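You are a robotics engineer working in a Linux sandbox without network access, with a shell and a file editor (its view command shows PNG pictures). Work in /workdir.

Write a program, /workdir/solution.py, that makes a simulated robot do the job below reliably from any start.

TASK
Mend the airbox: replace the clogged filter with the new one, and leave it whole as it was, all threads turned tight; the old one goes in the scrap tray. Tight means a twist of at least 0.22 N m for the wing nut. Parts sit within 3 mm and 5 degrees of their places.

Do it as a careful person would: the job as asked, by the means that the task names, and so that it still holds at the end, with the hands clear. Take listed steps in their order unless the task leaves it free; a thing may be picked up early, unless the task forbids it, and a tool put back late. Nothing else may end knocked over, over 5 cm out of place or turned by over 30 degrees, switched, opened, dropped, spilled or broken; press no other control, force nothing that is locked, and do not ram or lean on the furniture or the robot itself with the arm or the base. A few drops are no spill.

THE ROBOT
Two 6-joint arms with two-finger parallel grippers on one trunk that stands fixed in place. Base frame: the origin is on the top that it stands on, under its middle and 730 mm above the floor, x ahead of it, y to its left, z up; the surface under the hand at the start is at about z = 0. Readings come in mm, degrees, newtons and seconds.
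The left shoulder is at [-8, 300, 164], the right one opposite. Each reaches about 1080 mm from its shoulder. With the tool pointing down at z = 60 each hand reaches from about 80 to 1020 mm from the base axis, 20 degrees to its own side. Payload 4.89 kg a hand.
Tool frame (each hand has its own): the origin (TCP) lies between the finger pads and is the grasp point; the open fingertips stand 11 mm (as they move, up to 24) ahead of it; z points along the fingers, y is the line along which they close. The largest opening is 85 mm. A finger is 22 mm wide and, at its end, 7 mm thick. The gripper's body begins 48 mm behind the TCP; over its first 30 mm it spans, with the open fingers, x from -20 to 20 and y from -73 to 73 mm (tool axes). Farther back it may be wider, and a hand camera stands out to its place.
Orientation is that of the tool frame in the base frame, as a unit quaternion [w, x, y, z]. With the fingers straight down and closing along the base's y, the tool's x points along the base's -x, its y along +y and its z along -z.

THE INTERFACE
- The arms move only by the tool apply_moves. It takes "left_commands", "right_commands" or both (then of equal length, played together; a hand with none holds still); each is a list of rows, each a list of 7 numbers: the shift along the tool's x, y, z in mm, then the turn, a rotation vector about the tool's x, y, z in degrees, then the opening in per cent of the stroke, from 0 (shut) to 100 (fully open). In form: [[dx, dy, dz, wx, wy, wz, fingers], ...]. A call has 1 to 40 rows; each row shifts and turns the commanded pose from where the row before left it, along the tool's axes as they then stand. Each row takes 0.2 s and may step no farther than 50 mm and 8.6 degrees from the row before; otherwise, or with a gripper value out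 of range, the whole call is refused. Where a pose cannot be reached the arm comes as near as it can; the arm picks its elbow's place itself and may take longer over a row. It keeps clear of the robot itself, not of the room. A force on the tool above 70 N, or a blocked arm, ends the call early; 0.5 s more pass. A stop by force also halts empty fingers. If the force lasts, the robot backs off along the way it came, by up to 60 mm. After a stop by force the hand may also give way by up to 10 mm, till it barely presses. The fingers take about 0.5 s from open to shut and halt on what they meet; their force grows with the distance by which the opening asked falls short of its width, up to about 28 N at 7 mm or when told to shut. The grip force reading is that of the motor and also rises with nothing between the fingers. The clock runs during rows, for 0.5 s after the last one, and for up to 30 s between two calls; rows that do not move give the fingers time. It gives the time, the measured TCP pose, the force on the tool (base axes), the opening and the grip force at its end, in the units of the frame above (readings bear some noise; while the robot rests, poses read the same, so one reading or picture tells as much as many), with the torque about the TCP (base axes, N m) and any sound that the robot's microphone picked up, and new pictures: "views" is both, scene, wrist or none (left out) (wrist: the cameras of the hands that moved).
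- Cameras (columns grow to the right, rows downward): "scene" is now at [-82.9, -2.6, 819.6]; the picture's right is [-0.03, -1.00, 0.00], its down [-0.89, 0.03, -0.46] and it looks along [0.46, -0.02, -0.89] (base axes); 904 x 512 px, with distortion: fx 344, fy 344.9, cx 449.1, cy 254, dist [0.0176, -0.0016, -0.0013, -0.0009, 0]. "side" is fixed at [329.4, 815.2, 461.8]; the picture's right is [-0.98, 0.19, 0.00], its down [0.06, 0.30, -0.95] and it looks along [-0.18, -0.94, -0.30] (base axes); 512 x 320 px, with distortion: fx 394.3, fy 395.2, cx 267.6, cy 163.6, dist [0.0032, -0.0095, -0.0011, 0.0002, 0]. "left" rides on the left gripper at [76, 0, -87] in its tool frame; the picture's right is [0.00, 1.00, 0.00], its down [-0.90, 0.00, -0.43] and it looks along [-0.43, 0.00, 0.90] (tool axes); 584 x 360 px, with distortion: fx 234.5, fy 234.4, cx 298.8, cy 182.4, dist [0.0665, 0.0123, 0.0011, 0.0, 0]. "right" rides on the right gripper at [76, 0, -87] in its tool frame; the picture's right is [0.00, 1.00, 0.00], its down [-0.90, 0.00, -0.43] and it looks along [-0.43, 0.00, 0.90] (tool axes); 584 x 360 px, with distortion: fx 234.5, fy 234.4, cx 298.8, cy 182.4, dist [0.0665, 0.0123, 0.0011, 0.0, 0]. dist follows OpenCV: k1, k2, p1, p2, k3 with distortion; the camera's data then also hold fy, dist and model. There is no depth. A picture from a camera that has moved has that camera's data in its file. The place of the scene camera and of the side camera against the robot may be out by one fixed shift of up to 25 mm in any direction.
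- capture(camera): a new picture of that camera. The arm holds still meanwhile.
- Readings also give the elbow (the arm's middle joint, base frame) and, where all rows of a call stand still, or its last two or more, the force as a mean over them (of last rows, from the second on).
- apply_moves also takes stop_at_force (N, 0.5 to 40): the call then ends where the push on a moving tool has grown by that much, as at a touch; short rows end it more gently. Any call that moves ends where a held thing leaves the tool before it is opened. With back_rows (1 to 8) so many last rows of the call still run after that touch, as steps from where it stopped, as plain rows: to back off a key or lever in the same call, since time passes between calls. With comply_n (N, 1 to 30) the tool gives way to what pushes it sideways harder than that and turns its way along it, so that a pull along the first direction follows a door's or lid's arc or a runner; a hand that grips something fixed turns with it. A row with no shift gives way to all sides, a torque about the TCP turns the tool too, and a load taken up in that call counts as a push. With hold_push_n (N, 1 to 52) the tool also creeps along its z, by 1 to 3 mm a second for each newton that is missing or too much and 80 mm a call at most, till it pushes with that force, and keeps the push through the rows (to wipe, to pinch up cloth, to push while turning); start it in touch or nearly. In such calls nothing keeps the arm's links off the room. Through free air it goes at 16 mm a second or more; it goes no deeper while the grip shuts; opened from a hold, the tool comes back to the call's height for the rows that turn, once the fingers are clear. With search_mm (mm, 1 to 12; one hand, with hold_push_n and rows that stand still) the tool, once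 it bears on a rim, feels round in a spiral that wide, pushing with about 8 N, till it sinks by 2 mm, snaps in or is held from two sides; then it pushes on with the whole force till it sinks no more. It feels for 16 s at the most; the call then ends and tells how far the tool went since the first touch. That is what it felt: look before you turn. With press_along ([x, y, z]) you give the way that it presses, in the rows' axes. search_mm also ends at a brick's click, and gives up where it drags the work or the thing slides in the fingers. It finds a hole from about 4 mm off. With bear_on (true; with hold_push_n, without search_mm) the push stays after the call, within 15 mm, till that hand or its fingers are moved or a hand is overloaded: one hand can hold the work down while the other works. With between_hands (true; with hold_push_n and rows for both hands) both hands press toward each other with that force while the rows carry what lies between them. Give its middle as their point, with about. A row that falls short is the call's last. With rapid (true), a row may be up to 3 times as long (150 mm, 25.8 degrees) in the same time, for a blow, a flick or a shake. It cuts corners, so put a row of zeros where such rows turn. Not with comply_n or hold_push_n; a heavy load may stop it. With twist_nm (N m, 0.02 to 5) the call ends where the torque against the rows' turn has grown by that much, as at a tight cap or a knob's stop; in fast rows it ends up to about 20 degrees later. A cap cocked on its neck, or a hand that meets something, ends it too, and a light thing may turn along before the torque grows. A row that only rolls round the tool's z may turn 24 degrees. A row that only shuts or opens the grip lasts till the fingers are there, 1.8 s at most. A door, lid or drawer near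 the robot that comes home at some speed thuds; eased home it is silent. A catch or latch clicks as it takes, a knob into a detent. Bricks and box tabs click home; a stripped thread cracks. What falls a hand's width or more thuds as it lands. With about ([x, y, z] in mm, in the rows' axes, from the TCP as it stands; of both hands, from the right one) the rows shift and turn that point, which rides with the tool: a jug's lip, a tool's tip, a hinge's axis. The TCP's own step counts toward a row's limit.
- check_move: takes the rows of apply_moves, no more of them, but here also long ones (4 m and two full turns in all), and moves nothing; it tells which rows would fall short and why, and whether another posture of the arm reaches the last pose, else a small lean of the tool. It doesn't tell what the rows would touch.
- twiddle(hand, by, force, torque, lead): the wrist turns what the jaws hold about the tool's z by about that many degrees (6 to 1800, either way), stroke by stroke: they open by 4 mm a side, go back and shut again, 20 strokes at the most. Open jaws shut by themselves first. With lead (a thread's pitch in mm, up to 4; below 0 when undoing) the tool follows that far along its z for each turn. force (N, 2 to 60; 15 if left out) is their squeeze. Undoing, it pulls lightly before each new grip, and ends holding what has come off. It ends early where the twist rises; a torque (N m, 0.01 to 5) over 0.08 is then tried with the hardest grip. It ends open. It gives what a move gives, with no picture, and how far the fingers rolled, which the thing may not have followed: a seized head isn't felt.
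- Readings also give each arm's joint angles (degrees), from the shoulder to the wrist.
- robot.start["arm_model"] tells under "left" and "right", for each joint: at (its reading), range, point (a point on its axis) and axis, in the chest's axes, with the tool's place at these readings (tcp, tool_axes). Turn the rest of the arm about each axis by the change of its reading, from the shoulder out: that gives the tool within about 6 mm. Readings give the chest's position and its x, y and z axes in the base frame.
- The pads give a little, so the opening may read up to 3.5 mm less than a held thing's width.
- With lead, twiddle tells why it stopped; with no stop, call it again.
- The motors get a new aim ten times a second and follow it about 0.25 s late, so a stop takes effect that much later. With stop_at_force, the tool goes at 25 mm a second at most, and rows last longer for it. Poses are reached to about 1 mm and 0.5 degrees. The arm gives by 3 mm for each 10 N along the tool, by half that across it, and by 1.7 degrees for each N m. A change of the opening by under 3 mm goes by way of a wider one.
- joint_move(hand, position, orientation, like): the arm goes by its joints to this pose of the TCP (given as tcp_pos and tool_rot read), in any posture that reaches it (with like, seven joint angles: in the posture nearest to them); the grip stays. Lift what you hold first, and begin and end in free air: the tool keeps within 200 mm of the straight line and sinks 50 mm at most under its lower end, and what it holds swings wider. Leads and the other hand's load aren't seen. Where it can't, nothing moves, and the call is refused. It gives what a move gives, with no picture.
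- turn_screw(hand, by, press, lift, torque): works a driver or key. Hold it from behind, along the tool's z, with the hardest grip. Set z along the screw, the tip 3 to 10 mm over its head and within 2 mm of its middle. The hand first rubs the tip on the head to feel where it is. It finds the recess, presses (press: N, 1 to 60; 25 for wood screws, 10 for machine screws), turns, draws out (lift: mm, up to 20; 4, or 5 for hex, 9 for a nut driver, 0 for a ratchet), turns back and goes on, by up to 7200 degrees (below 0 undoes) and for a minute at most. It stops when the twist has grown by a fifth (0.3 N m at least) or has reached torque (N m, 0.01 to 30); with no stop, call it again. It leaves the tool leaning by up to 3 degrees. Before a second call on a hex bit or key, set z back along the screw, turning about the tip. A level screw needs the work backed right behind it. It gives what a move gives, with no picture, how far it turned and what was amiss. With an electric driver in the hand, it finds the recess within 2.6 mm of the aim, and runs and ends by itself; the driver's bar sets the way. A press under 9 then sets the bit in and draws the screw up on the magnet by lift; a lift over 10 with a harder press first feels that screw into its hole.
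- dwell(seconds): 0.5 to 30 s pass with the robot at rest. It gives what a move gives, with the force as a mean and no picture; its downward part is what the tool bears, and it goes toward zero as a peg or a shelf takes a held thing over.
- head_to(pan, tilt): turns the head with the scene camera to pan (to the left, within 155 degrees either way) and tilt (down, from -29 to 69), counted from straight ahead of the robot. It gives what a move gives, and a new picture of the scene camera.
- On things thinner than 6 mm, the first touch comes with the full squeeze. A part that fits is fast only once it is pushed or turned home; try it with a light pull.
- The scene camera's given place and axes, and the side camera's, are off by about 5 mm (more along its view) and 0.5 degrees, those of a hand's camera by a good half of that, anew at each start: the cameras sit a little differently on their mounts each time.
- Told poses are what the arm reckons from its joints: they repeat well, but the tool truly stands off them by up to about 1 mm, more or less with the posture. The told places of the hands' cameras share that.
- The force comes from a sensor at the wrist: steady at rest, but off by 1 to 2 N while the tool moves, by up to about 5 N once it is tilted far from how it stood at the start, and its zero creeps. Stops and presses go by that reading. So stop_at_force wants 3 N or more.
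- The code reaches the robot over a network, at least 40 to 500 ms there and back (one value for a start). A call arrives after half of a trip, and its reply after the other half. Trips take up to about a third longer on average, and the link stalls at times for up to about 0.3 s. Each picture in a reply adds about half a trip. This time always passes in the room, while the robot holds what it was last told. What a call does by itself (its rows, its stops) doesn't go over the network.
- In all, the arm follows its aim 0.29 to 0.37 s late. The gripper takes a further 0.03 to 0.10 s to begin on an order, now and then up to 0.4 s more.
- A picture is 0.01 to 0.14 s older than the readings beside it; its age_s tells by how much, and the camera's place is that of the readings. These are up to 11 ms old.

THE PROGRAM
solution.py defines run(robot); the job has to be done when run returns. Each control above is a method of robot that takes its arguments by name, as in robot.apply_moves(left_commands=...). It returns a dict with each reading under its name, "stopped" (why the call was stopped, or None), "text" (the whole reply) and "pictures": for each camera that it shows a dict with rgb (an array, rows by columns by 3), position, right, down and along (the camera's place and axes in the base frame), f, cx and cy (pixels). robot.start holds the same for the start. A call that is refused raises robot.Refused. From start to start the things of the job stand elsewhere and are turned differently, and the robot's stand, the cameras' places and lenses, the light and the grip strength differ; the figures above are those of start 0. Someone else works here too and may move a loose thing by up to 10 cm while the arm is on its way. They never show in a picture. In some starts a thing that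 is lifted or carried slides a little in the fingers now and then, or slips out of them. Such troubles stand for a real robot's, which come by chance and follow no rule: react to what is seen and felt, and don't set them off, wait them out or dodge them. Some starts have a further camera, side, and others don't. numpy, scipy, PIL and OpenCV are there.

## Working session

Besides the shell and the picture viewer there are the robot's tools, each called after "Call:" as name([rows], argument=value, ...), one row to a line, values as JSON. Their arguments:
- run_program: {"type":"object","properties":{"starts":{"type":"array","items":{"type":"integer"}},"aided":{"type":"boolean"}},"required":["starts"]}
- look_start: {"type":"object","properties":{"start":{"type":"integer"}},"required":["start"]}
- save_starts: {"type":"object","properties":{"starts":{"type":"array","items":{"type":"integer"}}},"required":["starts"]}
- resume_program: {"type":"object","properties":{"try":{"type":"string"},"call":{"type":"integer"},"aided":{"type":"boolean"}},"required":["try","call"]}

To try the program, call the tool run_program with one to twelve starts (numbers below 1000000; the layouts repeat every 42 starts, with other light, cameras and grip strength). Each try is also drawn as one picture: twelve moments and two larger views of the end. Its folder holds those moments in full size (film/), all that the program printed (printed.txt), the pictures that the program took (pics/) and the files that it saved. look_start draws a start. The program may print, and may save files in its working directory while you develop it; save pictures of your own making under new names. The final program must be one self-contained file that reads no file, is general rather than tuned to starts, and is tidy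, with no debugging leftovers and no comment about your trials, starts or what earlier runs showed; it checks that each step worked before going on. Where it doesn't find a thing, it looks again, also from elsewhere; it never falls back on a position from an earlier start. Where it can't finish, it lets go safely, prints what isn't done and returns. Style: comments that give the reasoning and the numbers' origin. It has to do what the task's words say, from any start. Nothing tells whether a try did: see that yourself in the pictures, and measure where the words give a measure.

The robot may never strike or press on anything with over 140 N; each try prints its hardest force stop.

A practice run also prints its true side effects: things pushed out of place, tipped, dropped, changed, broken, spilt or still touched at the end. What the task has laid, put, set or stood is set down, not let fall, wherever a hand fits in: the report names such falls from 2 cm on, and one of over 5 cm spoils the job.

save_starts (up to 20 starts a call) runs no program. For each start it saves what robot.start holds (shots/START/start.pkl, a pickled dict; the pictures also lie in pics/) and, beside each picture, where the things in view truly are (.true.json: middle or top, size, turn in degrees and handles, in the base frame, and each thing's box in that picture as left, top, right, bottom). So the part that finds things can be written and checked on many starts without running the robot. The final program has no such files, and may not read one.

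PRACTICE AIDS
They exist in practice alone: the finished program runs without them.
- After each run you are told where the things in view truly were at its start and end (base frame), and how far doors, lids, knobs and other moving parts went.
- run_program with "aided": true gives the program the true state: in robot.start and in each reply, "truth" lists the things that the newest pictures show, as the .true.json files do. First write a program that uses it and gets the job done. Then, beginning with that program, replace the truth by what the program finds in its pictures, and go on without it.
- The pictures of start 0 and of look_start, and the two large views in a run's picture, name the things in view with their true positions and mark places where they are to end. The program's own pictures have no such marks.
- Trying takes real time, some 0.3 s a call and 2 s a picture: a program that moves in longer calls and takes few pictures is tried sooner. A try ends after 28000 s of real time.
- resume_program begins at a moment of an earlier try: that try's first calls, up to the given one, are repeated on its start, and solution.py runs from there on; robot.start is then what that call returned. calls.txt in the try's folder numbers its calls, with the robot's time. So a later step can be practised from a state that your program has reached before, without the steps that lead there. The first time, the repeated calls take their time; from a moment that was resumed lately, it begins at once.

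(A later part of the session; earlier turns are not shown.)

```bash
cd /workdir && cat src/a_head.py src/b_geom.py src/c_arm.py
```

```text
"""Change the airbox filter.

The arm on the scrap tray's side does the work; the other one folds out of its way.
Order: wing nut off, cover off, clogged filter into the tray, new filter on, cover on,
wing nut on and tight. Lengths are in mm, angles in degrees, forces in N, all in the
base frame, whose z = 0 is the table top.
"""
import math
from collections import namedtuple
from contextlib import suppress
from itertools import islice, product

import cv2
import numpy as np
from scipy.spatial.transform import Rotation

UP = np.array([0.0, 0.0, 1.0])

# The parts' measured sizes.
SEAT_Z = 78.0                      # floor of the dish on which filter and cover stand
STUD_TOP, PITCH = 169.0, 1.0       # the M6 stud through them
COVER_R, COVER_H = 44.0, 86.0
BOSS_R, BOSS_H = 19.0, 14.0        # the knob on the cover: the cover itself is too wide to grip
FILTER_R, FILTER_H = 28.0, 66.0
HOLE_R = 3.8                       # of the holes in cover and filter
NUT_R, NUT_H, HUB_H = 19.0, 19.0, 10.0
TRAY_SIZE, TRAY_FLOOR = (160.0, 130.0, 30.0), 4.0
LEAFLET_SIZE, LEAFLET_RUN = (420.0, 193.0, 265.0), 152.0     # its page slopes back by the run
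COVER_TOP = SEAT_Z + COVER_H


class Trouble(Exception):
    """A step failed."""


class Slipped(Trouble):
    """The held part left the fingers."""


# ---------------------------------------------------------------------------- geometry

Pose = namedtuple("Pose", "p R")   # a place, and axes as the columns of R


def unit(v):
    return v / np.linalg.norm(v)


def wrap(angle, period=360.0):
    return (angle + period / 2) % period - period / 2


def level(heading):
    """The horizontal unit vector with this heading."""
    return np.array([math.cos(math.radians(heading)), math.sin(math.radians(heading)), 0.0])


def heading_of(v):
    return math.degrees(math.atan2(v[1], v[0]))


def turn(axis, angle):
    return Rotation.from_rotvec(np.asarray(axis, float) * angle, degrees=True).as_matrix()


def angle_between(R, S):
    return math.degrees(math.acos(np.clip((np.sum(R * S) - 1) / 2, -1, 1)))


def eased(count):
    """Steps from 0 (left out) to 1, half as long at the ends and half again as long midway."""
    t = np.arange(1, count + 1) / max(count, 1)
    return t - 0.5 * np.sin(2 * np.pi * t) / (2 * np.pi)


def at_height(xy, z):
    return np.array([xy[0], xy[1], z], float)


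def apart(a, b):
    """Distance as seen from above."""
    return math.hypot(a[0] - b[0], a[1] - b[1])


def pointing_down(yaw, lean=0.0):
    """Tool axes with the camera's side facing `yaw` and the wrist leant that way by `lean`."""
    x = level(yaw)
    R = np.column_stack([x, np.cross(-UP, x), -UP])
    return turn(R[:, 1], -lean) @ R


def compose(a, b):
    return Pose(a.p + a.R @ b.p, a.R @ b.R)


def inverse(pose):
    return Pose(-pose.p @ pose.R, pose.R.T)


def between(a, b, t):
    spin = Rotation.from_matrix(b.R @ a.R.T).as_rotvec(degrees=True)
    return Pose(a.p + t * (b.p - a.p), turn(spin, t) @ a.R)


def upright(xy, z=0.0, yaw=0.0):
    return Pose(at_height(xy, z), turn(UP, yaw))


def tilt_of(pose):
    """The angle between its z axis and the vertical."""
    return math.degrees(math.acos(np.clip(pose.R[2, 2], -1, 1)))


def raised(pose, dz):
    return Pose(pose.p + dz * UP, pose.R)


def backed_off(pose, distance):
    return Pose(pose.p - distance * pose.R[:, 2], pose.R)


# Obstacles are functions that give the distance of each of some points.

def beyond(excess):
    """Distance from a solid, given how far each point lies outside each pair of its faces."""
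    return np.linalg.norm(np.maximum(excess, 0), axis=0) + np.minimum(np.max(excess, axis=0), 0)


def drum(foot, radius, height):
    def distance(P):
        x, y, z = ((P - foot.p) @ foot.R).T
        return beyond([np.hypot(x, y) - radius, np.abs(z - height / 2) - height / 2])
    return distance


def box(foot, size):
    half = np.array(size) / 2
    return lambda P: beyond((np.abs((P - foot.p) @ foot.R - half * UP) - half).T)


def lectern(foot):
    """The leaflet: a box cut off along its sloping page, which faces its -y."""
    whole, normal = box(foot, LEAFLET_SIZE), unit(np.array([0, -LEAFLET_SIZE[2], LEAFLET_RUN]))
    return lambda P: np.maximum(whole(P), ((P - foot.p) @ foot.R + [0, LEAFLET_SIZE[1] / 2, 0]) @ normal)


def balls(chain):
    return lambda P: (np.linalg.norm(P[:, None] - chain[:, :3], axis=2) - chain[:, 3]).min(axis=1)


def rod(a, b, radius):
    """A capsule as a chain of balls (rows of x, y, z, radius)."""
    count = 2 + int(np.linalg.norm(np.subtract(b, a)) / (0.7 * radius))
    return np.column_stack([np.linspace(a, b, count), np.full(count, radius)])


# The robot's links, from robot.start["arm_model"]; both arms are alike but mirrored.
MIRROR = {"left": -1.0, "right": 1.0}
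SHOULDER = {side: np.array([60.0, -420.0 * m, 164.0]) for side, m in MIRROR.items()}
UPPER_ARM, FOREARM, WRIST_LINK, WRIST_TO_TCP = 425.0, 392.0, 100.0, 242.0
UPPER_ARM_OFFSET, FOREARM_OFFSET, TOOL_OFFSET = 138.0, 7.0, 134.0   # inward of the base axis
ROLL_LIMIT = 171.0                 # the last joint's 175, less a margin
# The head's mast: foot, bracket, pole and head, a little larger than they look.
MAST = np.vstack([rod([0, 0, 0], [0, 0, 50], 55), rod([-70, 0, 105], [45, 0, 105], 32),
                  rod([0, 0, 100], [-160, 0, 720], 28), [[-140, 0, 810, 110]]])

Posture = namedtuple("Posture", "heading inward elbow knuckle wrist roll")


def fingertip(width):
    """How far the tips lead the TCP: 57 mm links swing them from 11 (open) to 24 mm (shut)."""
    return 24.0 - 57.15 + math.sqrt(57.15 ** 2 - (width / 2 - 6.0) ** 2)


def wrist_frame(side, p, axis):
    """The arm's heading, its inward normal and the wrist link's direction for a tool axis."""
    m = MIRROR[side]
    reach = p - WRIST_TO_TCP * axis - SHOULDER[side]
    swing = math.asin(TOOL_OFFSET / max(math.hypot(reach[0], reach[1]), TOOL_OFFSET))
    heading = heading_of(reach) - m * math.degrees(swing)
    inward = level(heading + 90.0 * m)
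    return heading, inward, m * np.cross(axis, inward)


def posture(side, pose):
    """Where the joints are for a tool pose (elbow up, as the arms start); None if out of reach."""
    axis, shoulder = pose.R[:, 2], SHOULDER[side]
    wrist = pose.p - WRIST_TO_TCP * axis
    heading, inward, link = wrist_frame(side, pose.p, axis)
    if apart(wrist, shoulder) < TOOL_OFFSET + 20 or np.linalg.norm(link) < 0.4:
        return None                # next to the base axis' or the wrist's singularity
    link = unit(link)
    knuckle = wrist - WRIST_LINK * link
    out, up = (knuckle - shoulder) @ level(heading), knuckle[2] - shoulder[2]
    span = math.hypot(out, up)
    if not 135.0 < span < 808.0:   # the elbow stays 3 degrees off folded and 17 off straight
        return None
    lift = math.atan2(out, up) - math.acos((UPPER_ARM ** 2 + span ** 2 - FOREARM ** 2) / (2 * UPPER_ARM * span))
    elbow = shoulder + UPPER_ARM * (math.sin(lift) * level(heading) + math.cos(lift) * UP)
    x = pose.R[:, 0]
    roll = math.degrees(math.atan2(np.cross(link, x) @ axis, -link @ x))
    return Posture(heading, inward, elbow, knuckle, wrist, roll)


def rolled_to(side, p, axis, roll):
    """The pose with this tool axis in which the last joint stands at `roll`."""
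    x = turn(-axis, roll) @ -unit(wrist_frame(side, p, axis)[2])
    return Pose(p, np.column_stack([x, np.cross(axis, x), axis]))


def base_balls(side, joints):
    """The arm from its foot to the elbow; the radii are those of its housings."""
    shoulder, n = SHOULDER[side], joints.inward
    return np.vstack([rod(at_height(shoulder, 0), shoulder + 10 * UP, 64), [[*shoulder[:2], 0, 78]],
                      rod(shoulder, shoulder + 150 * n, 64),
                      rod(shoulder + UPPER_ARM_OFFSET * n, joints.elbow + UPPER_ARM_OFFSET * n, 54),
                      rod(joints.elbow + 150 * n, joints.elbow, 64)])


def forearm_balls(joints):
    """The forearm, and the wrist's joints."""
    n = joints.inward
    end = joints.knuckle + (FOREARM_OFFSET - TOOL_OFFSET) * n
    return (rod(joints.elbow + FOREARM_OFFSET * n, end, 45),
            np.vstack([rod(end - 15 * n, joints.knuckle, 45), rod(joints.knuckle, joints.wrist, 45)]))


def hand_balls(width):
    """Wrist, gripper, camera and fingers in the tool frame, at this opening."""
    parts = [rod([0, 0, -WRIST_TO_TCP - 15], [0, 0, -105], 41), rod([50, 0, -115], [84, 0, -100], 29),
             [[0, 0, -72, 24]]]
    tip = fingertip(width)
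    for s in (1, -1):
        y = s * (width / 2 + 4)
        parts += [rod([6, y, tip - 6], [6, y, tip - 35], 6), rod([-6, y, tip - 6], [-6, y, tip - 35], 6),
                  rod([0, y + 8 * s, tip - 42], [0, s * (45 + 0.1 * width), -65], 17)]
    return np.vstack(parts)


def carried(pose, chain):
    """Balls given in the tool frame, in the base frame."""
    return np.column_stack([pose.p + chain[:, :3] @ pose.R.T, chain[:, 3]])


def gap(chain, obstacles):
    return min((obstacle(chain[:, :3]) - chain[:, 3]).min() for obstacle in obstacles)


# ---------------------------------------------------------------------------- moving an arm

STROKE = 85.0                      # the full opening
EMPTY = 1.5                        # the fingers shut farther than this on nothing; a wing is 3.5 thick
CEILING = 450.0                    # at this height the held cover passes over everything on the table
ROOM = 18.0                        # clearance wanted on the way: things are known to about 5 mm
GUARD = 35.0                       # the robot's own guard keeps its links this far apart
ASIDE = [np.zeros(3)] + [size * level(heading) for size in (60, 130) for heading in range(0, 360, 45)]


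class Arm:
    """One arm. The robot adds each row to its commanded pose, so that pose is kept as `aim`."""

    def __init__(self, robot, side):
        self.robot, self.side = robot, side
        self.reply = robot.start
        self.aim = self.pose
        self.opening = min(self.width, STROKE)
        self.load = np.zeros((0, 4))        # what it holds, as balls in the tool frame

    def read(self, name):
        return self.reply[f"{self.side}_{name}"]

    @property
    def pose(self):
        w, x, y, z = self.read("tool_rot")
        return Pose(np.array(self.read("tcp_pos"), float), Rotation.from_quat([x, y, z, w]).as_matrix())

    @property
    def width(self):
        return self.read("grip_width")

    @property
    def force(self):
        return np.array(self.reply.get(f"{self.side}_mean force") or self.read("wrist_force"), float)

    @property
    def twist(self):
        return self.read("moment")[2]

    @property
    def roll(self):
        return -MIRROR[self.side] * self.read("joint angles")[6]

    def commands(self, path):
        percent = min(100.0, 100.0 * self.opening / STROKE)
        rows = [[*(a.R.T @ (b.p - a.p)), *Rotation.from_matrix(a.R.T @ b.R).as_rotvec(degrees=True), percent]
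                for a, b in zip([self.aim, *path], path)]
        return {f"{self.side}_commands": np.round(rows, 4).tolist()}

    def accepts(self, path):
        """Whether the robot's own guard would let the arm through these poses."""
        sample = path[::-math.ceil(len(path) / 40)][::-1]
        return "fall short" not in self.robot.check_move(**self.commands(sample))["text"]

    def follow(self, path, rest=0, **options):
        """Go through the poses, one a row, and rest for some rows. True if nothing stopped it."""
        path = list(path)
        path += [path[-1] if path else self.aim] * rest
        for first in range(0, len(path), 40):
            start, part = self.aim, path[first:first + 40]
            try:
                self.reply = self.robot.apply_moves(**self.commands(part), **options)
            except self.robot.Refused as refusal:
                raise Trouble(f"the robot refused a move: {refusal}") from refusal
            self.aim = part[-1]
            stop = self.reply["stopped"] or ("out of reach" if "out of reach" in self.reply["text"] else "")
            if "row's line" in stop:        # the aim was cut back along the straight way
                way = unit(self.aim.p - start.p + 1e-9)
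                self.aim = Pose(start.p + way * ((self.pose.p - start.p) @ way), self.aim.R)
            elif stop or "hold_push_n" in options:
                self.aim = self.pose
            if "left the tool" in stop or len(self.load) and self.width < EMPTY:
                raise Slipped("it slipped out of the fingers")
            if stop:
                return False
        return True

    def go(self, path, rest=0):
        if not self.follow(path, rest):
            raise Trouble(f"the {self.side} arm did not get to {np.round(path[-1].p)}")

    def line(self, goal, step):
        """Poses on the straight way from the aim to `goal`."""
        start = self.aim
        count = math.ceil(max(np.linalg.norm(goal.p - start.p) / step, angle_between(start.R, goal.R) / 8.0, 1e-6))
        return [between(start, goal, t) for t in np.arange(1, count + 1) / count]

    def shift(self, goal, step=15.0, rest=0):
        self.go(self.line(goal, step), rest)

    def feel(self, goal, step, force=3.0):
        """Go straight toward `goal` till something is touched. True if it was.

        The stop comes 0.3 s late and the arm gives 3 mm for 10 N, so each mm of `step`
        adds some 5 N to the touch.
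        """
        touched = not self.follow(self.line(goal, step), stop_at_force=force)
        if touched and not self.reply["stopped"]:
            raise Trouble(f"the {self.side} arm cannot reach {np.round(goal.p)}")
        return touched

    def settle(self, goal, within=0.45):
        """Shift to `goal` in free air, and see to it that the tool really gets there."""
        self.shift(goal, rest=1)
        for _ in range(4):
            if (apart(self.pose.p, goal.p) < within and abs(self.pose.p[2] - goal.p[2]) < 1.0
                    and angle_between(self.pose.R, goal.R) < 0.6):
                return
            # Most of the error is a standing offset. The joints stick within 0.7 mm: step off and come back.
            self.aim = between(self.aim, self.pose, 0.7)
            self.follow([backed_off(goal, 1.5), goal], rest=1)

    def set_fingers(self, opening):
        self.opening = opening
        self.follow([], rest=4)             # they take 0.5 s and may start 0.5 s late

    def spin(self, angle, rise=0.0, step=22.5, rest=0, **options):
        """Roll about the vertical, anticlockwise from above, and rise meanwhile."""
        if rise:
            step = min(step, 8.5)           # only a pure roll may take 24 degrees a row
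        start, count = self.aim, math.ceil(abs(angle) / step)
        return self.follow([Pose(start.p + rise * t * UP, turn(UP, angle * t) @ start.R)
                            for t in np.arange(1, count + 1) / count], rest, **options)

    def as_obstacle(self, pose=None):
        pose = pose or self.aim
        joints = posture(self.side, pose)
        chain = np.vstack([base_balls(self.side, joints), *forearm_balls(joints),
                           carried(pose, hand_balls(self.width))])
        return balls(chain + [0, 0, 0, GUARD - ROOM])

    def clearance(self, pose, obstacles, width=None, load=None):
        """The least gap between the arm at `pose` and the obstacles, the table or itself."""
        joints = posture(self.side, pose)
        if joints is None or abs(joints.roll) > ROLL_LIMIT + 2:
            return -1000.0
        width = max(self.opening, self.width) if width is None else width
        hand = carried(pose, np.vstack([hand_balls(width), self.load if load is None else load]))
        base, (forearm, wrist) = base_balls(self.side, joints), forearm_balls(joints)
        bulky = np.vstack([wrist, hand[hand[:, 3] > 20]])     # only fingers and load may near the table
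        own = gap(np.vstack([wrist, hand]), [balls(base)]) - (GUARD - ROOM)
        return min(gap(np.vstack([base, forearm, wrist, hand]), obstacles), own,
                   3 * (bulky[:, 2] - bulky[:, 3]).min())      # the table's height is known that much better

    def routes(self, start, goal, obstacles, ceiling=CEILING):
        """The free ways up, across and down, the lowest and most direct first."""
        # A tight start or goal may be as tight on the way from or to it, but nothing more.
        rooms = [min(ROOM, self.clearance(end, obstacles) - 2) for end in (start, goal)]
        if rooms[1] < 0:
            return

        def is_clear(path, room):
            return all(self.clearance(pose, obstacles) >= room for pose in path)

        def climb(end, other, room, height):
            """From one end to the crossing height, after a step aside if something hangs over it."""
            for aside in sorted(ASIDE, key=lambda step: 1.5 * np.linalg.norm(step) + apart(end.p + step, other.p)):
                foot, top = Pose(end.p + aside, end.R), Pose(at_height(end.p + aside, max(end.p[2], height)), end.R)
                path = [end] + self.sweep(end, foot) + self.sweep(foot, top)
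                if is_clear(path, room):
                    return path
            return None
        heights = np.arange(min(max(start.p[2], goal.p[2]), ceiling), ceiling + 1, 30.0)
        climbs = {}
        for height, via in sorted(product(heights, ASIDE), key=lambda way: way[0] + np.linalg.norm(way[1])):
            if height not in climbs:
                climbs[height] = climb(start, goal, rooms[0], height), climb(goal, start, rooms[1], height)
            up, down = climbs[height]
            across = self.sweep(up[-1], down[-1], via) if up and down else None
            if across is not None and is_clear(across, max(min(rooms), 0)):
                yield up[1:] + across + down[-2::-1] or [goal]

    def sweep(self, first, last, bulge=ASIDE[0]):
        """Poses on the way from one pose to another, which may bulge sideways; eased at both ends.

        The last joint's angle is what is blended, so that it never meets its limit.
        """
        length = np.linalg.norm(last.p - first.p) + np.linalg.norm(bulge)
        if np.allclose(first.R, last.R, atol=1e-6):
            return [Pose(first.p + t * (last.p - first.p) + 4 * t * (1 - t) * bulge, first.R)
                    for t in eased(math.ceil(length / 28.0 - 1e-3))]
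        rolls = posture(self.side, first).roll, posture(self.side, last).roll
        count = math.ceil(length / 28.0 + 1e-3)
        while True:
            path = [rolled_to(self.side, first.p + t * (last.p - first.p) + 4 * t * (1 - t) * bulge,
                              unit(first.R[:, 2] + t * (last.R[:, 2] - first.R[:, 2])),
                              rolls[0] + t * (rolls[1] - rolls[0])) for t in eased(count)]
            worst = max(angle_between(a.R, b.R) for a, b in zip([first, *path], path))
            if worst < 8.4:
                return path
            if count > 80:
                return None
            count = math.ceil(count * worst / 8.3)

    def try_travel(self, goal, obstacles, then=()):
        """Take the first free way that the robot would go, and on through the poses in `then`."""
        for path in islice(self.routes(self.aim, goal, obstacles), 4):
            if self.accepts(path + list(then)):
                self.go(path)
                return True
        return False

    def travel(self, goal, obstacles):
        if not self.try_travel(goal, obstacles):
            raise Trouble(f"the {self.side} arm has no free way to {np.round(goal.p)}")

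    def folded(self, heading):
        """Bolt upright, camera inward: nothing then stands out much farther than the shoulder does."""
        p = SHOULDER[self.side] + 100 * level(heading) + TOOL_OFFSET * level(heading + 90 * MIRROR[self.side])
        return rolled_to(self.side, at_height(p, 725.0), -UP, 0.0)
```

```bash
cd /workdir && cat src/d0_shapes.py src/d_parts.py
```

```text
# ---------------------------------------------------------------------------- what the things look like

def loft(loops, colours, step):
    """Skin closed loops of points, from the underside's middle outward and upward.

    Gives faces (middle, normal times area, colour) and edges (middle, span, and for each
    of the two faces that meet there its number).
    """
    rings, bands = [loops[0]], []
    for first, last, colour in zip(loops, loops[1:], colours):
        count = math.ceil(np.linalg.norm(last - first, axis=1).max() / step)
        rings += list(np.linspace(first, last, count + 1)[1:])
        bands += [colour] * count
    a = np.array(rings)
    b = np.roll(a, -1, axis=1)
    number = np.arange(a[1:, :, 0].size).reshape(a[1:, :, 0].shape)
    faces = ((a[:-1] + a[1:] + b[:-1] + b[1:]) / 4, np.cross(b[1:] - a[:-1], a[1:] - b[:-1]) / 2)
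    round_it = ((a + b)[1:-1] / 2, (b - a)[1:-1], np.stack([number[:-1], number[1:]], -1))
    along_it = ((b[:-1] + b[1:]) / 2, b[1:] - b[:-1], np.stack([number, np.roll(number, -1, axis=1)], -1))
    return (*(x.reshape(-1, 3) for x in faces), np.repeat(bands, a.shape[1]),
            *(np.vstack([x.reshape(-1, x.shape[-1]) for x in pair]) for pair in zip(round_it, along_it)))


def lathe(profile, step, sides=48):
    """Loft (radius, z, colour up to the next) round the z axis."""
    circle = np.array([level(360 * k / sides) for k in range(sides)])
    return loft([r * circle + z * UP for r, z, _ in profile], [colour for *_, colour in profile], step)


def slab(outline, across, colour, step):
    """A flat piece with this outline, anticlockwise round `across`, which is its thickness."""
    corners = np.array(outline, float)
    rim = np.vstack([np.linspace(a, b, math.ceil(np.linalg.norm(b - a) / step), endpoint=False)
                     for a, b in zip(corners, np.roll(corners, -1, axis=0))])
    core, half = np.broadcast_to(rim.mean(axis=0), rim.shape), np.array(across) / 2
    return loft([core - half, rim - half, rim + half, core + half], [colour] * 3, step)


class Shape:
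    """A surface to compare with pictures. The first piece's colour is the one it is known by."""

    def __init__(self, *pieces):
        offsets = np.cumsum([0] + [len(piece[0]) for piece in pieces])
        middles, areas, colours, self.edges, self.spans = (np.concatenate([piece[k] for piece in pieces])
                                                           for k in range(5))
        pairs = np.vstack([piece[5] + offset for piece, offset in zip(pieces, offsets)])
        size = np.linalg.norm(areas, axis=1)
        normals = areas / size[:, None]
        # Spots spread evenly by area; the golden ratio spreads any first few of them evenly too.
        spots = np.searchsorted(np.cumsum(size), np.arange(0.5, 400) * 0.618034 % 1 * size.sum())
        self.spots, self.normals, self.colours = middles[spots], normals[spots], colours[spots]
        self.flanks, self.edge_colours = normals[pairs], colours[pairs[:, 0]]
        self.crease = ((self.flanks[:, 0] * self.flanks[:, 1]).sum(axis=1) < 0.8) | (np.diff(colours[pairs])[:, 0] != 0)
        self.ridge = (np.diff(middles[pairs], axis=1)[:, 0] * self.flanks[:, 0]).sum(axis=1) < 1e-6
        self.middle = (middles.min(axis=0) + middles.max(axis=0)) / 2
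        self.size = np.ptp(middles, axis=0).max()

    def rest_height(self, R):
        """How high its middle is when it touches the table with these axes."""
        return -((self.edges - self.middle) @ R[2]).min()


RED, ORANGE, YELLOW, BROWN, BLACK, BLUE, PAPER, TABLE, METAL = range(9)


def cover_shape():
    shoulder = [(COVER_R - 8 + 8 * math.cos(a), COVER_H - BOSS_H - 12 + 12 * math.sin(a), RED)
                for a in np.linspace(0, math.pi / 2, 6)]
    return Shape(lathe([(0, 0, RED), (COVER_R - 0.3, 0, RED), *shoulder, (BOSS_R, COVER_H - BOSS_H, RED),
                        (BOSS_R, COVER_H - 0.6, RED), (HOLE_R, COVER_H - 0.3, BLACK), (0, COVER_H, BLACK)], 6))


def filter_shape(caps, pleats):
    r, h, paper = FILTER_R, FILTER_H, FILTER_R - 1.4       # the caps are 7 mm thick; the lower one is a ring
    return Shape(lathe([(0, 0, BLACK), (15, 0, caps), (r, 0, caps), (r, 7, caps), (paper, 9, pleats),
                        (paper, h - 7, caps), (r, h - 7, caps), (r, h, caps), (HOLE_R, h, BLACK), (0, h, BLACK)], 6))


def nut_shape():
    wing = [(6.5, 2.5), (17.6, 11.2), (19, 14.5), (17.8, 17.8), (14.5, 19), (11.2, 17.6), (4.5, 9.5)]
    return Shape(lathe([(0, 0, BLACK), (3.2, 0, METAL), (7, 0, METAL), (6, HUB_H, METAL), (3.2, HUB_H, BLACK),
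                        (0, HUB_H, BLACK)], 2.5, 20),
                 *(slab([(s * x, 0, z) for x, z in wing], [0, -3.5 * s, 0], METAL, 2.5) for s in (1, -1)))


def tray_shape():
    (length, width, height), corner = TRAY_SIZE, 12.0

    def loop(inset, z):
        arcs = [np.array([[sx * (length / 2 - corner), sy * (width / 2 - corner), z] + (corner - inset) * level(h + k)
                          for k in (0, 30, 60, 90)])
                for h, sx, sy in ((0, 1, 1), (90, -1, 1), (180, -1, -1), (270, 1, -1))]
        return np.vstack([piece for arc, following in zip(arcs, arcs[1:] + arcs[:1])
                          for piece in (arc, np.linspace(arc[-1], following[0], 12)[1:-1])])
    floor = loop(5, TRAY_FLOOR)
    return Shape(loft([loop(0, 0), loop(0, height), loop(4, height), floor, floor * UP], [BLUE] * 4, 12))


def leaflet_shape():
    x, y, z = np.array(LEAFLET_SIZE) / [2, 2, 1]
    back = LEAFLET_RUN - y
    return Shape(slab([(-x, -y, 0), (x, -y, 0), (x, back, z), (-x, back, z)], [0, -2.6, 1.5], PAPER, 30))


# ---------------------------------------------------------------------------- the loose parts

PAD = 11.0                         # half a finger's width

# A way to pinch a part: the headings that the hand may have round its axis, the part's width there,
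# how high over its foot the fingertips end, and how far past its axis if they come from the side.
Pinch = namedtuple("Pinch", "yaws width tip_z past")


class Part:
    """Its frame has the origin under its foot, z along its axis and, for the nut, x along the wings."""

    def __init__(self, name, shape, radius, height, seat_z, roof, pinches, rests, lean=None):
        self.name, self.shape, self.radius, self.height, self.pinches = name, shape, radius, height, pinches
        # It comes to rest at certain tilts about its x axis, each with yaws that look different.
        self.attitudes = [turn(UP, yaw) @ turn(level(0), tilt) for tilt, yaws in rests for yaw in yaws]
        self.seat_z = seat_z       # of its foot, in the whole airbox
        self.roof = roof           # how far up inside it the stud meets its hole
        self.lean = lean           # the hand's lean that its next step wants, if any
        self.pose = None           # where it stands; None while it is held or not found

    def obstacle(self):
        return drum(self.pose, self.radius, self.height)

    def outline(self):
        """Balls that fill it, in its own frame."""
        size = min(9.0, self.height / 2)
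        return np.array([[*((self.radius - size + 2) * level(h) + z * UP), size]
                         for h in range(0, 360, 45) for z in np.linspace(size, self.height - size, 3)])


def pinch_pose(pinch, yaw, lean):
    """The tool in the part's frame. The more it leans, the more it grips with the pads' low corners."""
    R = pointing_down(yaw, lean)
    share, sine = min(1.0, abs(lean) / 45.0), math.sin(math.radians(lean))
    corner = (pinch.tip_z + PAD * (1 - share) * abs(sine)) * UP - pinch.past * share * sine * level(yaw)
    return Pose(corner - math.copysign(PAD * share, lean) * R[:, 0] - fingertip(pinch.width) * R[:, 2], R)


def new_parts():
    """Nut, cover, clogged filter and new filter."""
    hub, wing_tips = Pinch((0, 180), 12.4, 2.5, 3.0), Pinch((90, 270), 2 * NUT_R, 12.0, 1.5)
    boss = Pinch(range(0, 360, 45), 2 * BOSS_R, COVER_H - BOSS_H + 1, 7.0)     # square to its facets
    cap = Pinch(range(0, 360, 15), 2 * FILTER_R, FILTER_H - 30, 9.0)
    rolling = [(0, [0]), (90, range(0, 360, 30)), (180, [0])]
    return (Part("wing nut", nut_shape(), NUT_R, NUT_H, COVER_TOP, 0.0, [hub, wing_tips],
                 [(0, range(0, 180, 20)), (112, range(0, 360, 20))], 0),
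            Part("cover", cover_shape(), COVER_R, COVER_H, SEAT_Z, 78.0, [boss], rolling),
            Part("clogged filter", filter_shape(BROWN, BLACK), FILTER_R, FILTER_H, SEAT_Z, 64.5, [cap], rolling, 12),
            Part("new filter", filter_shape(ORANGE, YELLOW), FILTER_R, FILTER_H, SEAT_Z, 64.5, [cap], rolling))
```

```bash
cd /workdir && cat src/e_eyes.py
```

```text
# ---------------------------------------------------------------------------- seeing

TABLE_TINT = np.array([0.30, -0.17])       # ln(R/G), ln(B/G) of the table, give or take a cast of 0.07

# Each colour's range of ln(R/G), ln(B/G) and ln(brightness), all less the table's own.
RANGES = {RED: [(0.28, 2.0), (0.14, 0.6), (-3, 1)], ORANGE: [(0.4, 1.5), (-1.0, -0.16), (-3, 1)],
          YELLOW: [(-0.1, 0.25), (-1.2, -0.22), (-3, 1)], BROWN: [(0.04, 0.12), (0.05, 0.11), (-1.2, -0.2)],
          BLACK: [(-0.25, -0.06), (0.03, 0.2), (-4, -0.45)], BLUE: [(-0.8, -0.36), (0.38, 0.8), (-1.2, 0.4)],
          PAPER: [(-0.2, -0.09), (0.06, 0.14), (0.1, 1.5)], TABLE: [(-0.02, 0.02), (-0.02, 0.02), (-0.6, 0.3)],
          METAL: [(-0.25, -0.07), (0.07, 0.25), (-1.0, 1.5)]}
FRINGE = np.float32([0.03, 0.03, 0.12])    # how softly the ranges end
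GRAIN = 4.0                                # the squared slope that a picture's noise alone gives


def camera_pose(picture):
    return Pose(np.array(picture["position"]), np.column_stack([picture[name] for name in ("right", "down", "along")]))


def sample(image, u, v):
    return cv2.remap(image, u.reshape(-1, u.shape[-1]), v.reshape(-1, v.shape[-1]),
                     cv2.INTER_LINEAR).reshape(u.shape + image.shape[2:])


class View:
    """One picture from a hand's camera, which truly sits `offset` (tool axes) off its told place."""

    def __init__(self, picture, tool, width, offset, links, page):
        self.picture, self.tool, self.offset = picture, tool, offset
        self.axes = camera_pose(picture).R
        rgb = picture["rgb"].astype(np.float32)
        self.open = np.float32(~self.hidden_by(self.fingers(width)))
        self.blocked, self.page = self.hidden_by(self.discs(links)), self.hidden_by(page)
        logs = np.log(cv2.GaussianBlur(rgb, (0, 0), 0.8) + 6)
        tint = np.dstack([logs[..., 0] - logs[..., 1], logs[..., 2] - logs[..., 1], logs.mean(axis=2)])
        self.tint = tint - self.table_colour(tint[self.open > 0][::7])
        self.slopes = [self.structure(rgb, blur) for blur in (1.0, 2.5)]
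        self.maps = {}

    @property
    def position(self):
        return self.picture["position"] + self.tool.R @ self.offset

    def project(self, P):
        x, y, z = np.moveaxis((P - self.position).astype(np.float32) @ self.axes.astype(np.float32), -1, 0)
        z = np.maximum(z, 0.4 * np.hypot(x, y) + 1e-3)      # what is behind the camera lands far outside
        x, y = x / z, y / z
        k1, k2, p1, p2, k3 = map(float, self.picture["dist"])
        rr = np.minimum(x * x + y * y, 2.5)
        gain = 1 + rr * (k1 + rr * (k2 + rr * k3)) + 2 * (p1 * y + p2 * x)
        return (float(self.picture["cx"]) + float(self.picture["f"]) * (x * gain + p2 * rr),
                float(self.picture["cy"]) + float(self.picture["fy"]) * (y * gain + p1 * rr))

    def hidden_by(self, solids):
        """Where in the picture there is one of these convex solids, each given by points."""
        mask = np.zeros(self.picture["rgb"].shape[:2], np.uint8)
        for points in solids:
            cv2.fillConvexPoly(mask, cv2.convexHull(np.column_stack(self.project(points)).astype(np.int32)), 1)
        return mask > 0

    def fingers(self, width):
        """The pads, their links and the gripper's body."""
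        tip, inner = fingertip(width), width / 2 - 0.5
        pad = [*product((-12, 12), (inner, inner + 9), (tip + 1, tip - 38))]
        link = [*product((-14, 9), (inner + 3, inner + 24), (tip - 34,)), *product((-20, 15), (inner, 75), (-55,))]
        body = [*product((-30, 20), (0, 75), (-53, -80))]
        return [self.tool.p + np.multiply(corners, [1, s, 1]) @ self.tool.R.T
                for corners in (pad, link, body) for s in (1, -1)]

    def discs(self, chain):
        """The outlines of those balls that are before the camera."""
        ring = np.array([level(h) for h in range(0, 360, 30)])
        return [ball[:3] + ball[3] * Rotation.align_vectors([ray], [UP])[0].apply(ring)
                for ball, ray in zip(chain, chain[:, :3] - self.position) if unit(ray) @ self.axes[:, 2] > 0.4]

    @staticmethod
    def table_colour(tints):
        """The common colour next to the table's usual one. Coming from the red side passes the walls by."""
        colour = np.append(TABLE_TINT, 0)
        for reach in (0.05, 0.035, 0.025, 0.02, 0.02, 0.02, 0.02, 0.02):
            weights = np.exp(-0.5 * np.sum((tints[:, :2] - colour[:2]) ** 2, axis=1) / reach ** 2) + 1e-12
            colour = weights @ tints / weights.sum()
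        return colour.astype(np.float32)

    @staticmethod
    def structure(rgb, blur):
        """The products of the slopes in u and v, summed over the colours."""
        smooth = blur * cv2.GaussianBlur(rgb, (0, 0), blur)
        du, dv = np.gradient(smooth, axis=1), np.gradient(smooth, axis=0)
        return np.dstack([(du * du).sum(axis=2), (du * dv).sum(axis=2), (dv * dv).sum(axis=2)])

    def likeness(self, colour):
        low, high = np.float32(RANGES[colour]).T
        return np.exp(-0.5 * (((self.tint - np.clip(self.tint, low, high)) / FRINGE) ** 2).sum(axis=2))

    def evidence(self, colour):
        """From -1 (not this colour) to 1; 0 behind the hand."""
        if colour not in self.maps:
            like = self.likeness(colour)
            if colour == PAPER:            # the carpet is as white, but has no red drawings on it
                red = self.likeness(RED)
                near = [cv2.dilate(cv2.blur(x, (5, 5)), np.ones((81, 81), np.uint8)) for x in (like, red)]
                like = np.maximum(like, red) * near[0] * near[1]
            self.maps[colour] = np.where(self.blocked, like, 2 * like - 1) * self.open
            if colour == METAL:            # leaflet, robot and carpet are as pale; only the carpet is that wide
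                wide = cv2.dilate(cv2.erode(like, np.ones((35, 35), np.uint8)), np.ones((49, 49), np.uint8))
                self.maps[colour][self.page | self.blocked | (wide > 0.5)] = 0
        return self.maps[colour]

    def coverage(self, shape, p, R, count):
        """For each of many poses, how well the shape's colours are there and end with it, up to 1."""
        spots, normals, colours = shape.spots[:count], shape.normals[:count], shape.colours[:count]
        rays = np.einsum("si,sij->sj", self.position - p, R)[:, None] - spots
        cosines = np.einsum("sni,ni->sn", rays, normals) / np.linalg.norm(rays, axis=2)
        facing, grazing = np.maximum(cosines, 0), np.maximum(1 - np.abs(cosines) / 0.6, 0)
        shown = np.minimum(facing.mean(axis=1) / 0.22, 1)      # a sheet seen edge-on tells little
        if METAL in colours:               # its upright faces only mirror what it stands on
            facing = facing * np.clip(1.5 * R[:, 2] @ normals.T, 0.1, 1)

        def mean_evidence(points, weights, least):
            u, v = self.project(p[:, None] + points @ R.transpose(0, 2, 1))
            seen = np.zeros(u.shape)
            for colour in set(colours):
                own = colours == colour
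                seen[:, own] = sample(self.evidence(colour), u[:, own], v[:, own])
            return (weights * np.maximum(seen, least)).sum(axis=1) / (weights.sum(axis=1) + 0.01)
        # A wider patch of the same colour would also fill a halo just outside the outline.
        halo = spots + normals * shape.size / 7
        return 1.25 * shown * (mean_evidence(spots, facing, -1) - 0.7 * mean_evidence(halo, grazing, 0))

    def contour(self, shape, pose):
        """The shape's edges that show from here: places (own frame), normals and lengths in the picture."""
        rays = (self.position - pose.p) @ pose.R - shape.edges
        fronts = (np.einsum("nki,ni->nk", shape.flanks, rays) > 0).sum(axis=1)
        shown = shape.ridge & (fronts == 1) | shape.crease & (fronts == 2)
        ends = shape.edges[shown] + np.multiply.outer([-0.5, 0.5], shape.spans[shown])
        u, v = self.project(pose.p + ends @ pose.R.T)
        du, dv = u[1] - u[0], v[1] - v[0]
        length = np.hypot(du, dv) + 1e-6
        return shape.edges[shown], -dv / length, du / length, length * sample(self.open, u, v).min(axis=0)

    def sharpness(self, contour, p, R, blur):
        """For poses near the contour's, the mean of ln(slope across its edges / slope along them)."""
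        edges, a, b, weights = contour
        if not weights.any():
            return np.zeros(len(p))
        slopes = sample(self.slopes[blur], *self.project(p[:, None] + edges @ R.transpose(0, 2, 1)))
        across = np.einsum("snk,kn->sn", slopes, [a * a, 2 * a * b, b * b])
        along = slopes[..., 0] + slopes[..., 2] - across
        return 0.5 * np.log((across + GRAIN) / (along + GRAIN)) @ weights / (weights.sum() + 20)

    def outline_score(self, shape, pose):
        return self.sharpness(self.contour(shape, pose), pose.p[None], pose.R[None], 0)[0]


def coverage(shape, views, p, R, count=150):
    """A view that shows the thing counts in full; one that doesn't may be blocked, and counts less."""
    scores = np.array([view.coverage(shape, p, R, count) for view in views])
    return np.where(scores > 0, scores, 0.3 * scores).sum(axis=0)


def refine(shape, views, pose, spread, rounds, fine, frame=None, caution=0.0):
    """Improve a pose by the cross-entropy method: by the colours, or if `fine` by the edges.

    `spread` tells how unsure are the shift and the turn in `frame` (base axes at the shape's
    middle if left out) and, if it goes on, the camera's offset. `caution` is what a change by
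    the spread costs. Gives the pose and the change of that offset.
    """
    spread = np.pad(np.array(spread, float), (0, 9 - len(spread)))
    rng, mean, root = np.random.default_rng(0), np.zeros(9), np.diag(spread)
    pivot, axes = frame or (pose.p + pose.R @ shape.middle, np.eye(3))

    def poses(trials):
        turns = Rotation.from_rotvec(trials[:, 3:6] @ axes.T, degrees=True).as_matrix()
        return pivot + trials[:, :3] @ axes.T + turns @ (pose.p - pivot), turns @ pose.R
    for done in range(rounds):
        steps = np.vstack([np.zeros(9), rng.standard_normal((47, 9)) @ root])
        trials = mean + steps
        p, R = poses(trials)
        early = done < rounds // 3
        score = -caution * np.sum((trials / (spread + 1e-9)) ** 2, axis=1)
        if early or not fine:
            score += coverage(shape, views, p, R)
        for view in views if fine else ():
            shifted = p - trials[:, 6:] @ view.tool.R.T
            score += view.sharpness(view.contour(shape, Pose(shifted[0], R[0])), shifted, R, int(early))
        elite = steps[np.argsort(-score)[:8]]
        mean = mean + elite.mean(axis=0)
        root = np.linalg.qr(np.vstack([math.sqrt(0.4) * root, math.sqrt(0.6 / 8) * elite]), mode="r")
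    p, R = poses(mean[None])
    return Pose(p[0], R[0]), mean[6:]


def certainty(shape, views, pose):
    """Colours times edges, summed over the views: about 1 for each that shows it well."""
    total = 0.0
    for view in views:
        colours = view.coverage(shape, pose.p[None], pose.R[None], 300)[0]
        total += colours * (max(view.outline_score(shape, pose), 0.0) if colours > 0 else 0.15)
    return total


def grid(middle, reach, step):
    """Points on the table within `reach`."""
    ticks = np.arange(-(reach // step), reach // step + 1) * step
    points = np.array([(x, y, 0.0) for x, y in product(ticks, ticks) if math.hypot(x, y) <= reach])
    return points + at_height(middle, 0)


def locate(shape, views, middles, attitudes, spread, tries=6):
    """The best (certainty, pose) that starts with the shape's middle at one of these places.

    `attitudes` are (axes, height to add). The likeliest few, no two alike, are refined.
    """
    guesses = []
    for R, height in attitudes:
        p = middles + height * UP - R @ shape.middle
        for count, keep in ((30, 100), (200, 20)):
            scores = coverage(shape, views, p, np.broadcast_to(R, (len(p), 3, 3)), count)
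            best = np.argsort(-scores)[:keep]
            p, scores = p[best], scores[best]
        guesses += [(score, Pose(place, R)) for score, place in zip(scores, p)]
    chosen = []
    for _, pose in sorted(guesses, key=lambda guess: -guess[0]):
        twins = [other for other in chosen
                 if np.linalg.norm(pose.p - other.p + (pose.R - other.R) @ shape.middle) < shape.size / 2]
        if len(chosen) < tries and len(twins) < tries // 2 and all(angle_between(pose.R, other.R) > 40 for other in twins):
            chosen.append(pose)
    found = []
    for pose in chosen:
        rough, _ = refine(shape, views, pose, spread, 9, fine=False)
        pose, _ = refine(shape, views, rough, 0.7 * np.array(spread), 21, fine=True)
        found.append((certainty(shape, views, pose), pose))
    return max(found, key=lambda item: item[0])


def squared_up(pose, yaw):
    """A round part's pose with its x axis at this yaw, or if it lies, with its y axis level."""
    z = pose.R[:, 2]
    y = unit(np.cross(z, level(yaw)) if abs(z[2]) > 0.9 else np.cross(UP, z))
    return Pose(pose.p, np.column_stack([np.cross(y, z), y, z]))


class Eyes:
    """Finds the things with the hands' cameras, whose places are known far better than the others'."""

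    def __init__(self, robot, arms):
        self.robot, self.arms = robot, arms
        pictures = robot.start["pictures"]
        self.mounts = {arm.side: compose(inverse(camera_pose(pictures[arm.side])), arm.pose) for arm in arms}
        self.offsets = {arm.side: np.zeros(3) for arm in arms}
        self.page = []                     # the leaflet's points, once it is found
        self.overview = [self.view(arm, pictures[arm.side]) for arm in arms]     # the views of the whole table

    def view(self, arm, picture):
        """The tool's pose is taken from the camera's: the arm may have crept since its last reading."""
        links = [MAST] + [base_balls(each.side, posture(each.side, each.aim)) for each in self.arms]
        tool = compose(camera_pose(picture), self.mounts[arm.side])
        return View(picture, tool, arm.width, self.offsets[arm.side], np.vstack(links), self.page)

    def look(self, arm):
        return self.view(arm, self.robot.capture(camera=arm.side)["pictures"][arm.side])

    def find_standing(self, shape, z, least, yaws=(0,)):
        """Where on the whole table a thing stands, by the overview; None if that is less sure than `least`."""
        step = min(shape.size / 5, 40)
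        spread = (step / 2, step / 2, 0, 0, 0, (yaws[-1] - yaws[0]) / len(yaws) / 2)
        attitudes = [(turn(UP, yaw), z + shape.middle[2]) for yaw in yaws]
        sure, pose = locate(shape, self.overview, grid((150, 0), 680, step), attitudes, spread)
        return pose if sure > least else None

    def find_leaflet(self):
        """None if it does not show well, which it does from anywhere before the robot."""
        shape = leaflet_shape()
        pose = self.find_standing(shape, 0.0, 1.4, range(0, 360, 20))
        if pose:
            self.page = [pose.p + (shape.middle + 1.03 * (shape.edges - shape.middle)) @ pose.R.T]
        return pose

    def find_stud(self, cover, nut, views):
        """The nut's pose, exactly, from views at opposite rolls. These also tell how the camera sits."""
        pose, _ = refine(cover.shape, views, cover.pose, (6, 6), 9, fine=False)
        for size in (2.5, 1.0):
            pose, change = refine(cover.shape, views, pose, (size, size, 0, 0, 0, 0, size, size, size), 30,
                                  fine=True, caution=0.002)
            views[0].offset += change      # all views of that camera share this array
        nuts = [upright(pose.p, COVER_TOP, yaw) for yaw in range(0, 180, 3)]     # it mirrors the red: go by its edges
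        edges = [np.mean([view.outline_score(nut.shape, each) for view in views]) for each in nuts]
        if max(edges) < 0.4 or certainty(cover.shape, views, pose) < 0.2 * len(views):     # half of what is usual
            raise Trouble("cover and wing nut are not where they seemed to be")
        return nuts[np.argmax(edges)]

    def find_table(self):
        """The least and the greatest x and y of the table top, on which the robot stands square."""
        points = np.array([[(x, y, 0.0) for x in range(-800, 801, 10)] for y in range(-800, 801, 10)])
        votes = sum(sample(view.likeness(TABLE) * view.open, *view.project(points)) > 0.7 for view in self.overview)
        bare = points[cv2.morphologyEx(np.uint8(votes > 1), cv2.MORPH_OPEN, np.ones((7, 7), np.uint8)) > 0, :2]
        if not len(bare):
            raise Trouble("the table does not show")
        return bare.min(axis=0), bare.max(axis=0)

    def find_fallen(self, part, views, places, stud):
        """(certainty, pose) of a part that rests on the table at one of these places, or on the airbox."""
        shape, step = part.shape, part.shape.size / 6
        attitudes = [(R, shape.rest_height(R)) for R in part.attitudes]
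        found = [locate(shape, views, places, attitudes, (step / 2, step / 2, 0, 0, 0, 8), 10)]
        if min(apart(place, stud) for place in places) < 2 * step:
            perches = np.vstack([grid(stud, 16, 4) + z * UP for z in np.arange(part.seat_z, STUD_TOP + 5, 4.0)])
            found.append(locate(shape, views, perches, [(R, z) for R, z in attitudes if R[2, 2] > 0.9],
                                (2, 2, 2, 3, 3, 8)))
        _, pose = max(found, key=lambda item: item[0])
        for size in (2.0, 1.0):            # it may be propped up on something
            spread = np.repeat([size, math.degrees(2 * size / shape.size)], 3)
            pose, _ = refine(shape, views, pose, spread, 24, fine=True, caution=0.004)
        return certainty(shape, views, pose), pose

    def find_again(self, part, view, on_stud):
        """(certainty, pose) of a part that may sit higher on the stud, or have been pushed along the table."""
        shape, before = part.shape, part.pose
        middle, step = before.p + before.R @ shape.middle, shape.size / 8
        turns = range(0, 360, 20) if METAL in shape.colours or tilt_of(before) > 8 else [0]
        spread = (1, 1, 8) if on_stud else (step / 2, step / 2, 0, 0, 0, 8 * (len(turns) > 1))
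        pose, _ = refine(shape, [view], before, np.multiply(spread, 0.6), 24, fine=True, caution=0.002)
        found = [(certainty(shape, [view], pose) + 0.1, pose)]     # a tie goes to the old place
        if not on_stud:                    # it is pushed by 100 mm at most
            found.append(locate(shape, [view], grid(middle, 110, step),
                                [(turn(UP, yaw) @ before.R, middle[2]) for yaw in turns], spread, 8))
        return max(found, key=lambda item: item[0])

    def in_hand(self, part, view, grip):
        """(certainty, grip) of a held part: it can slide and swivel along the pads, but not across."""
        tool, found = view.tool, []
        for slide in (0.0, 6.0, 14.0, -8.0):
            pose = raised(compose(tool, grip), -slide)
            pose, _ = refine(part.shape, [view], pose, (1.2, 0.6, 3, 0, 3), 39, fine=True,
                             frame=backed_off(tool, -12), caution=0.01)
            seen = compose(inverse(tool), pose)
            found.append((certainty(part.shape, [view], pose) - 0.004 * abs(slide), Pose(seen.p * [1, 0, 1], seen.R)))
        return max(found, key=lambda item: item[0])
```

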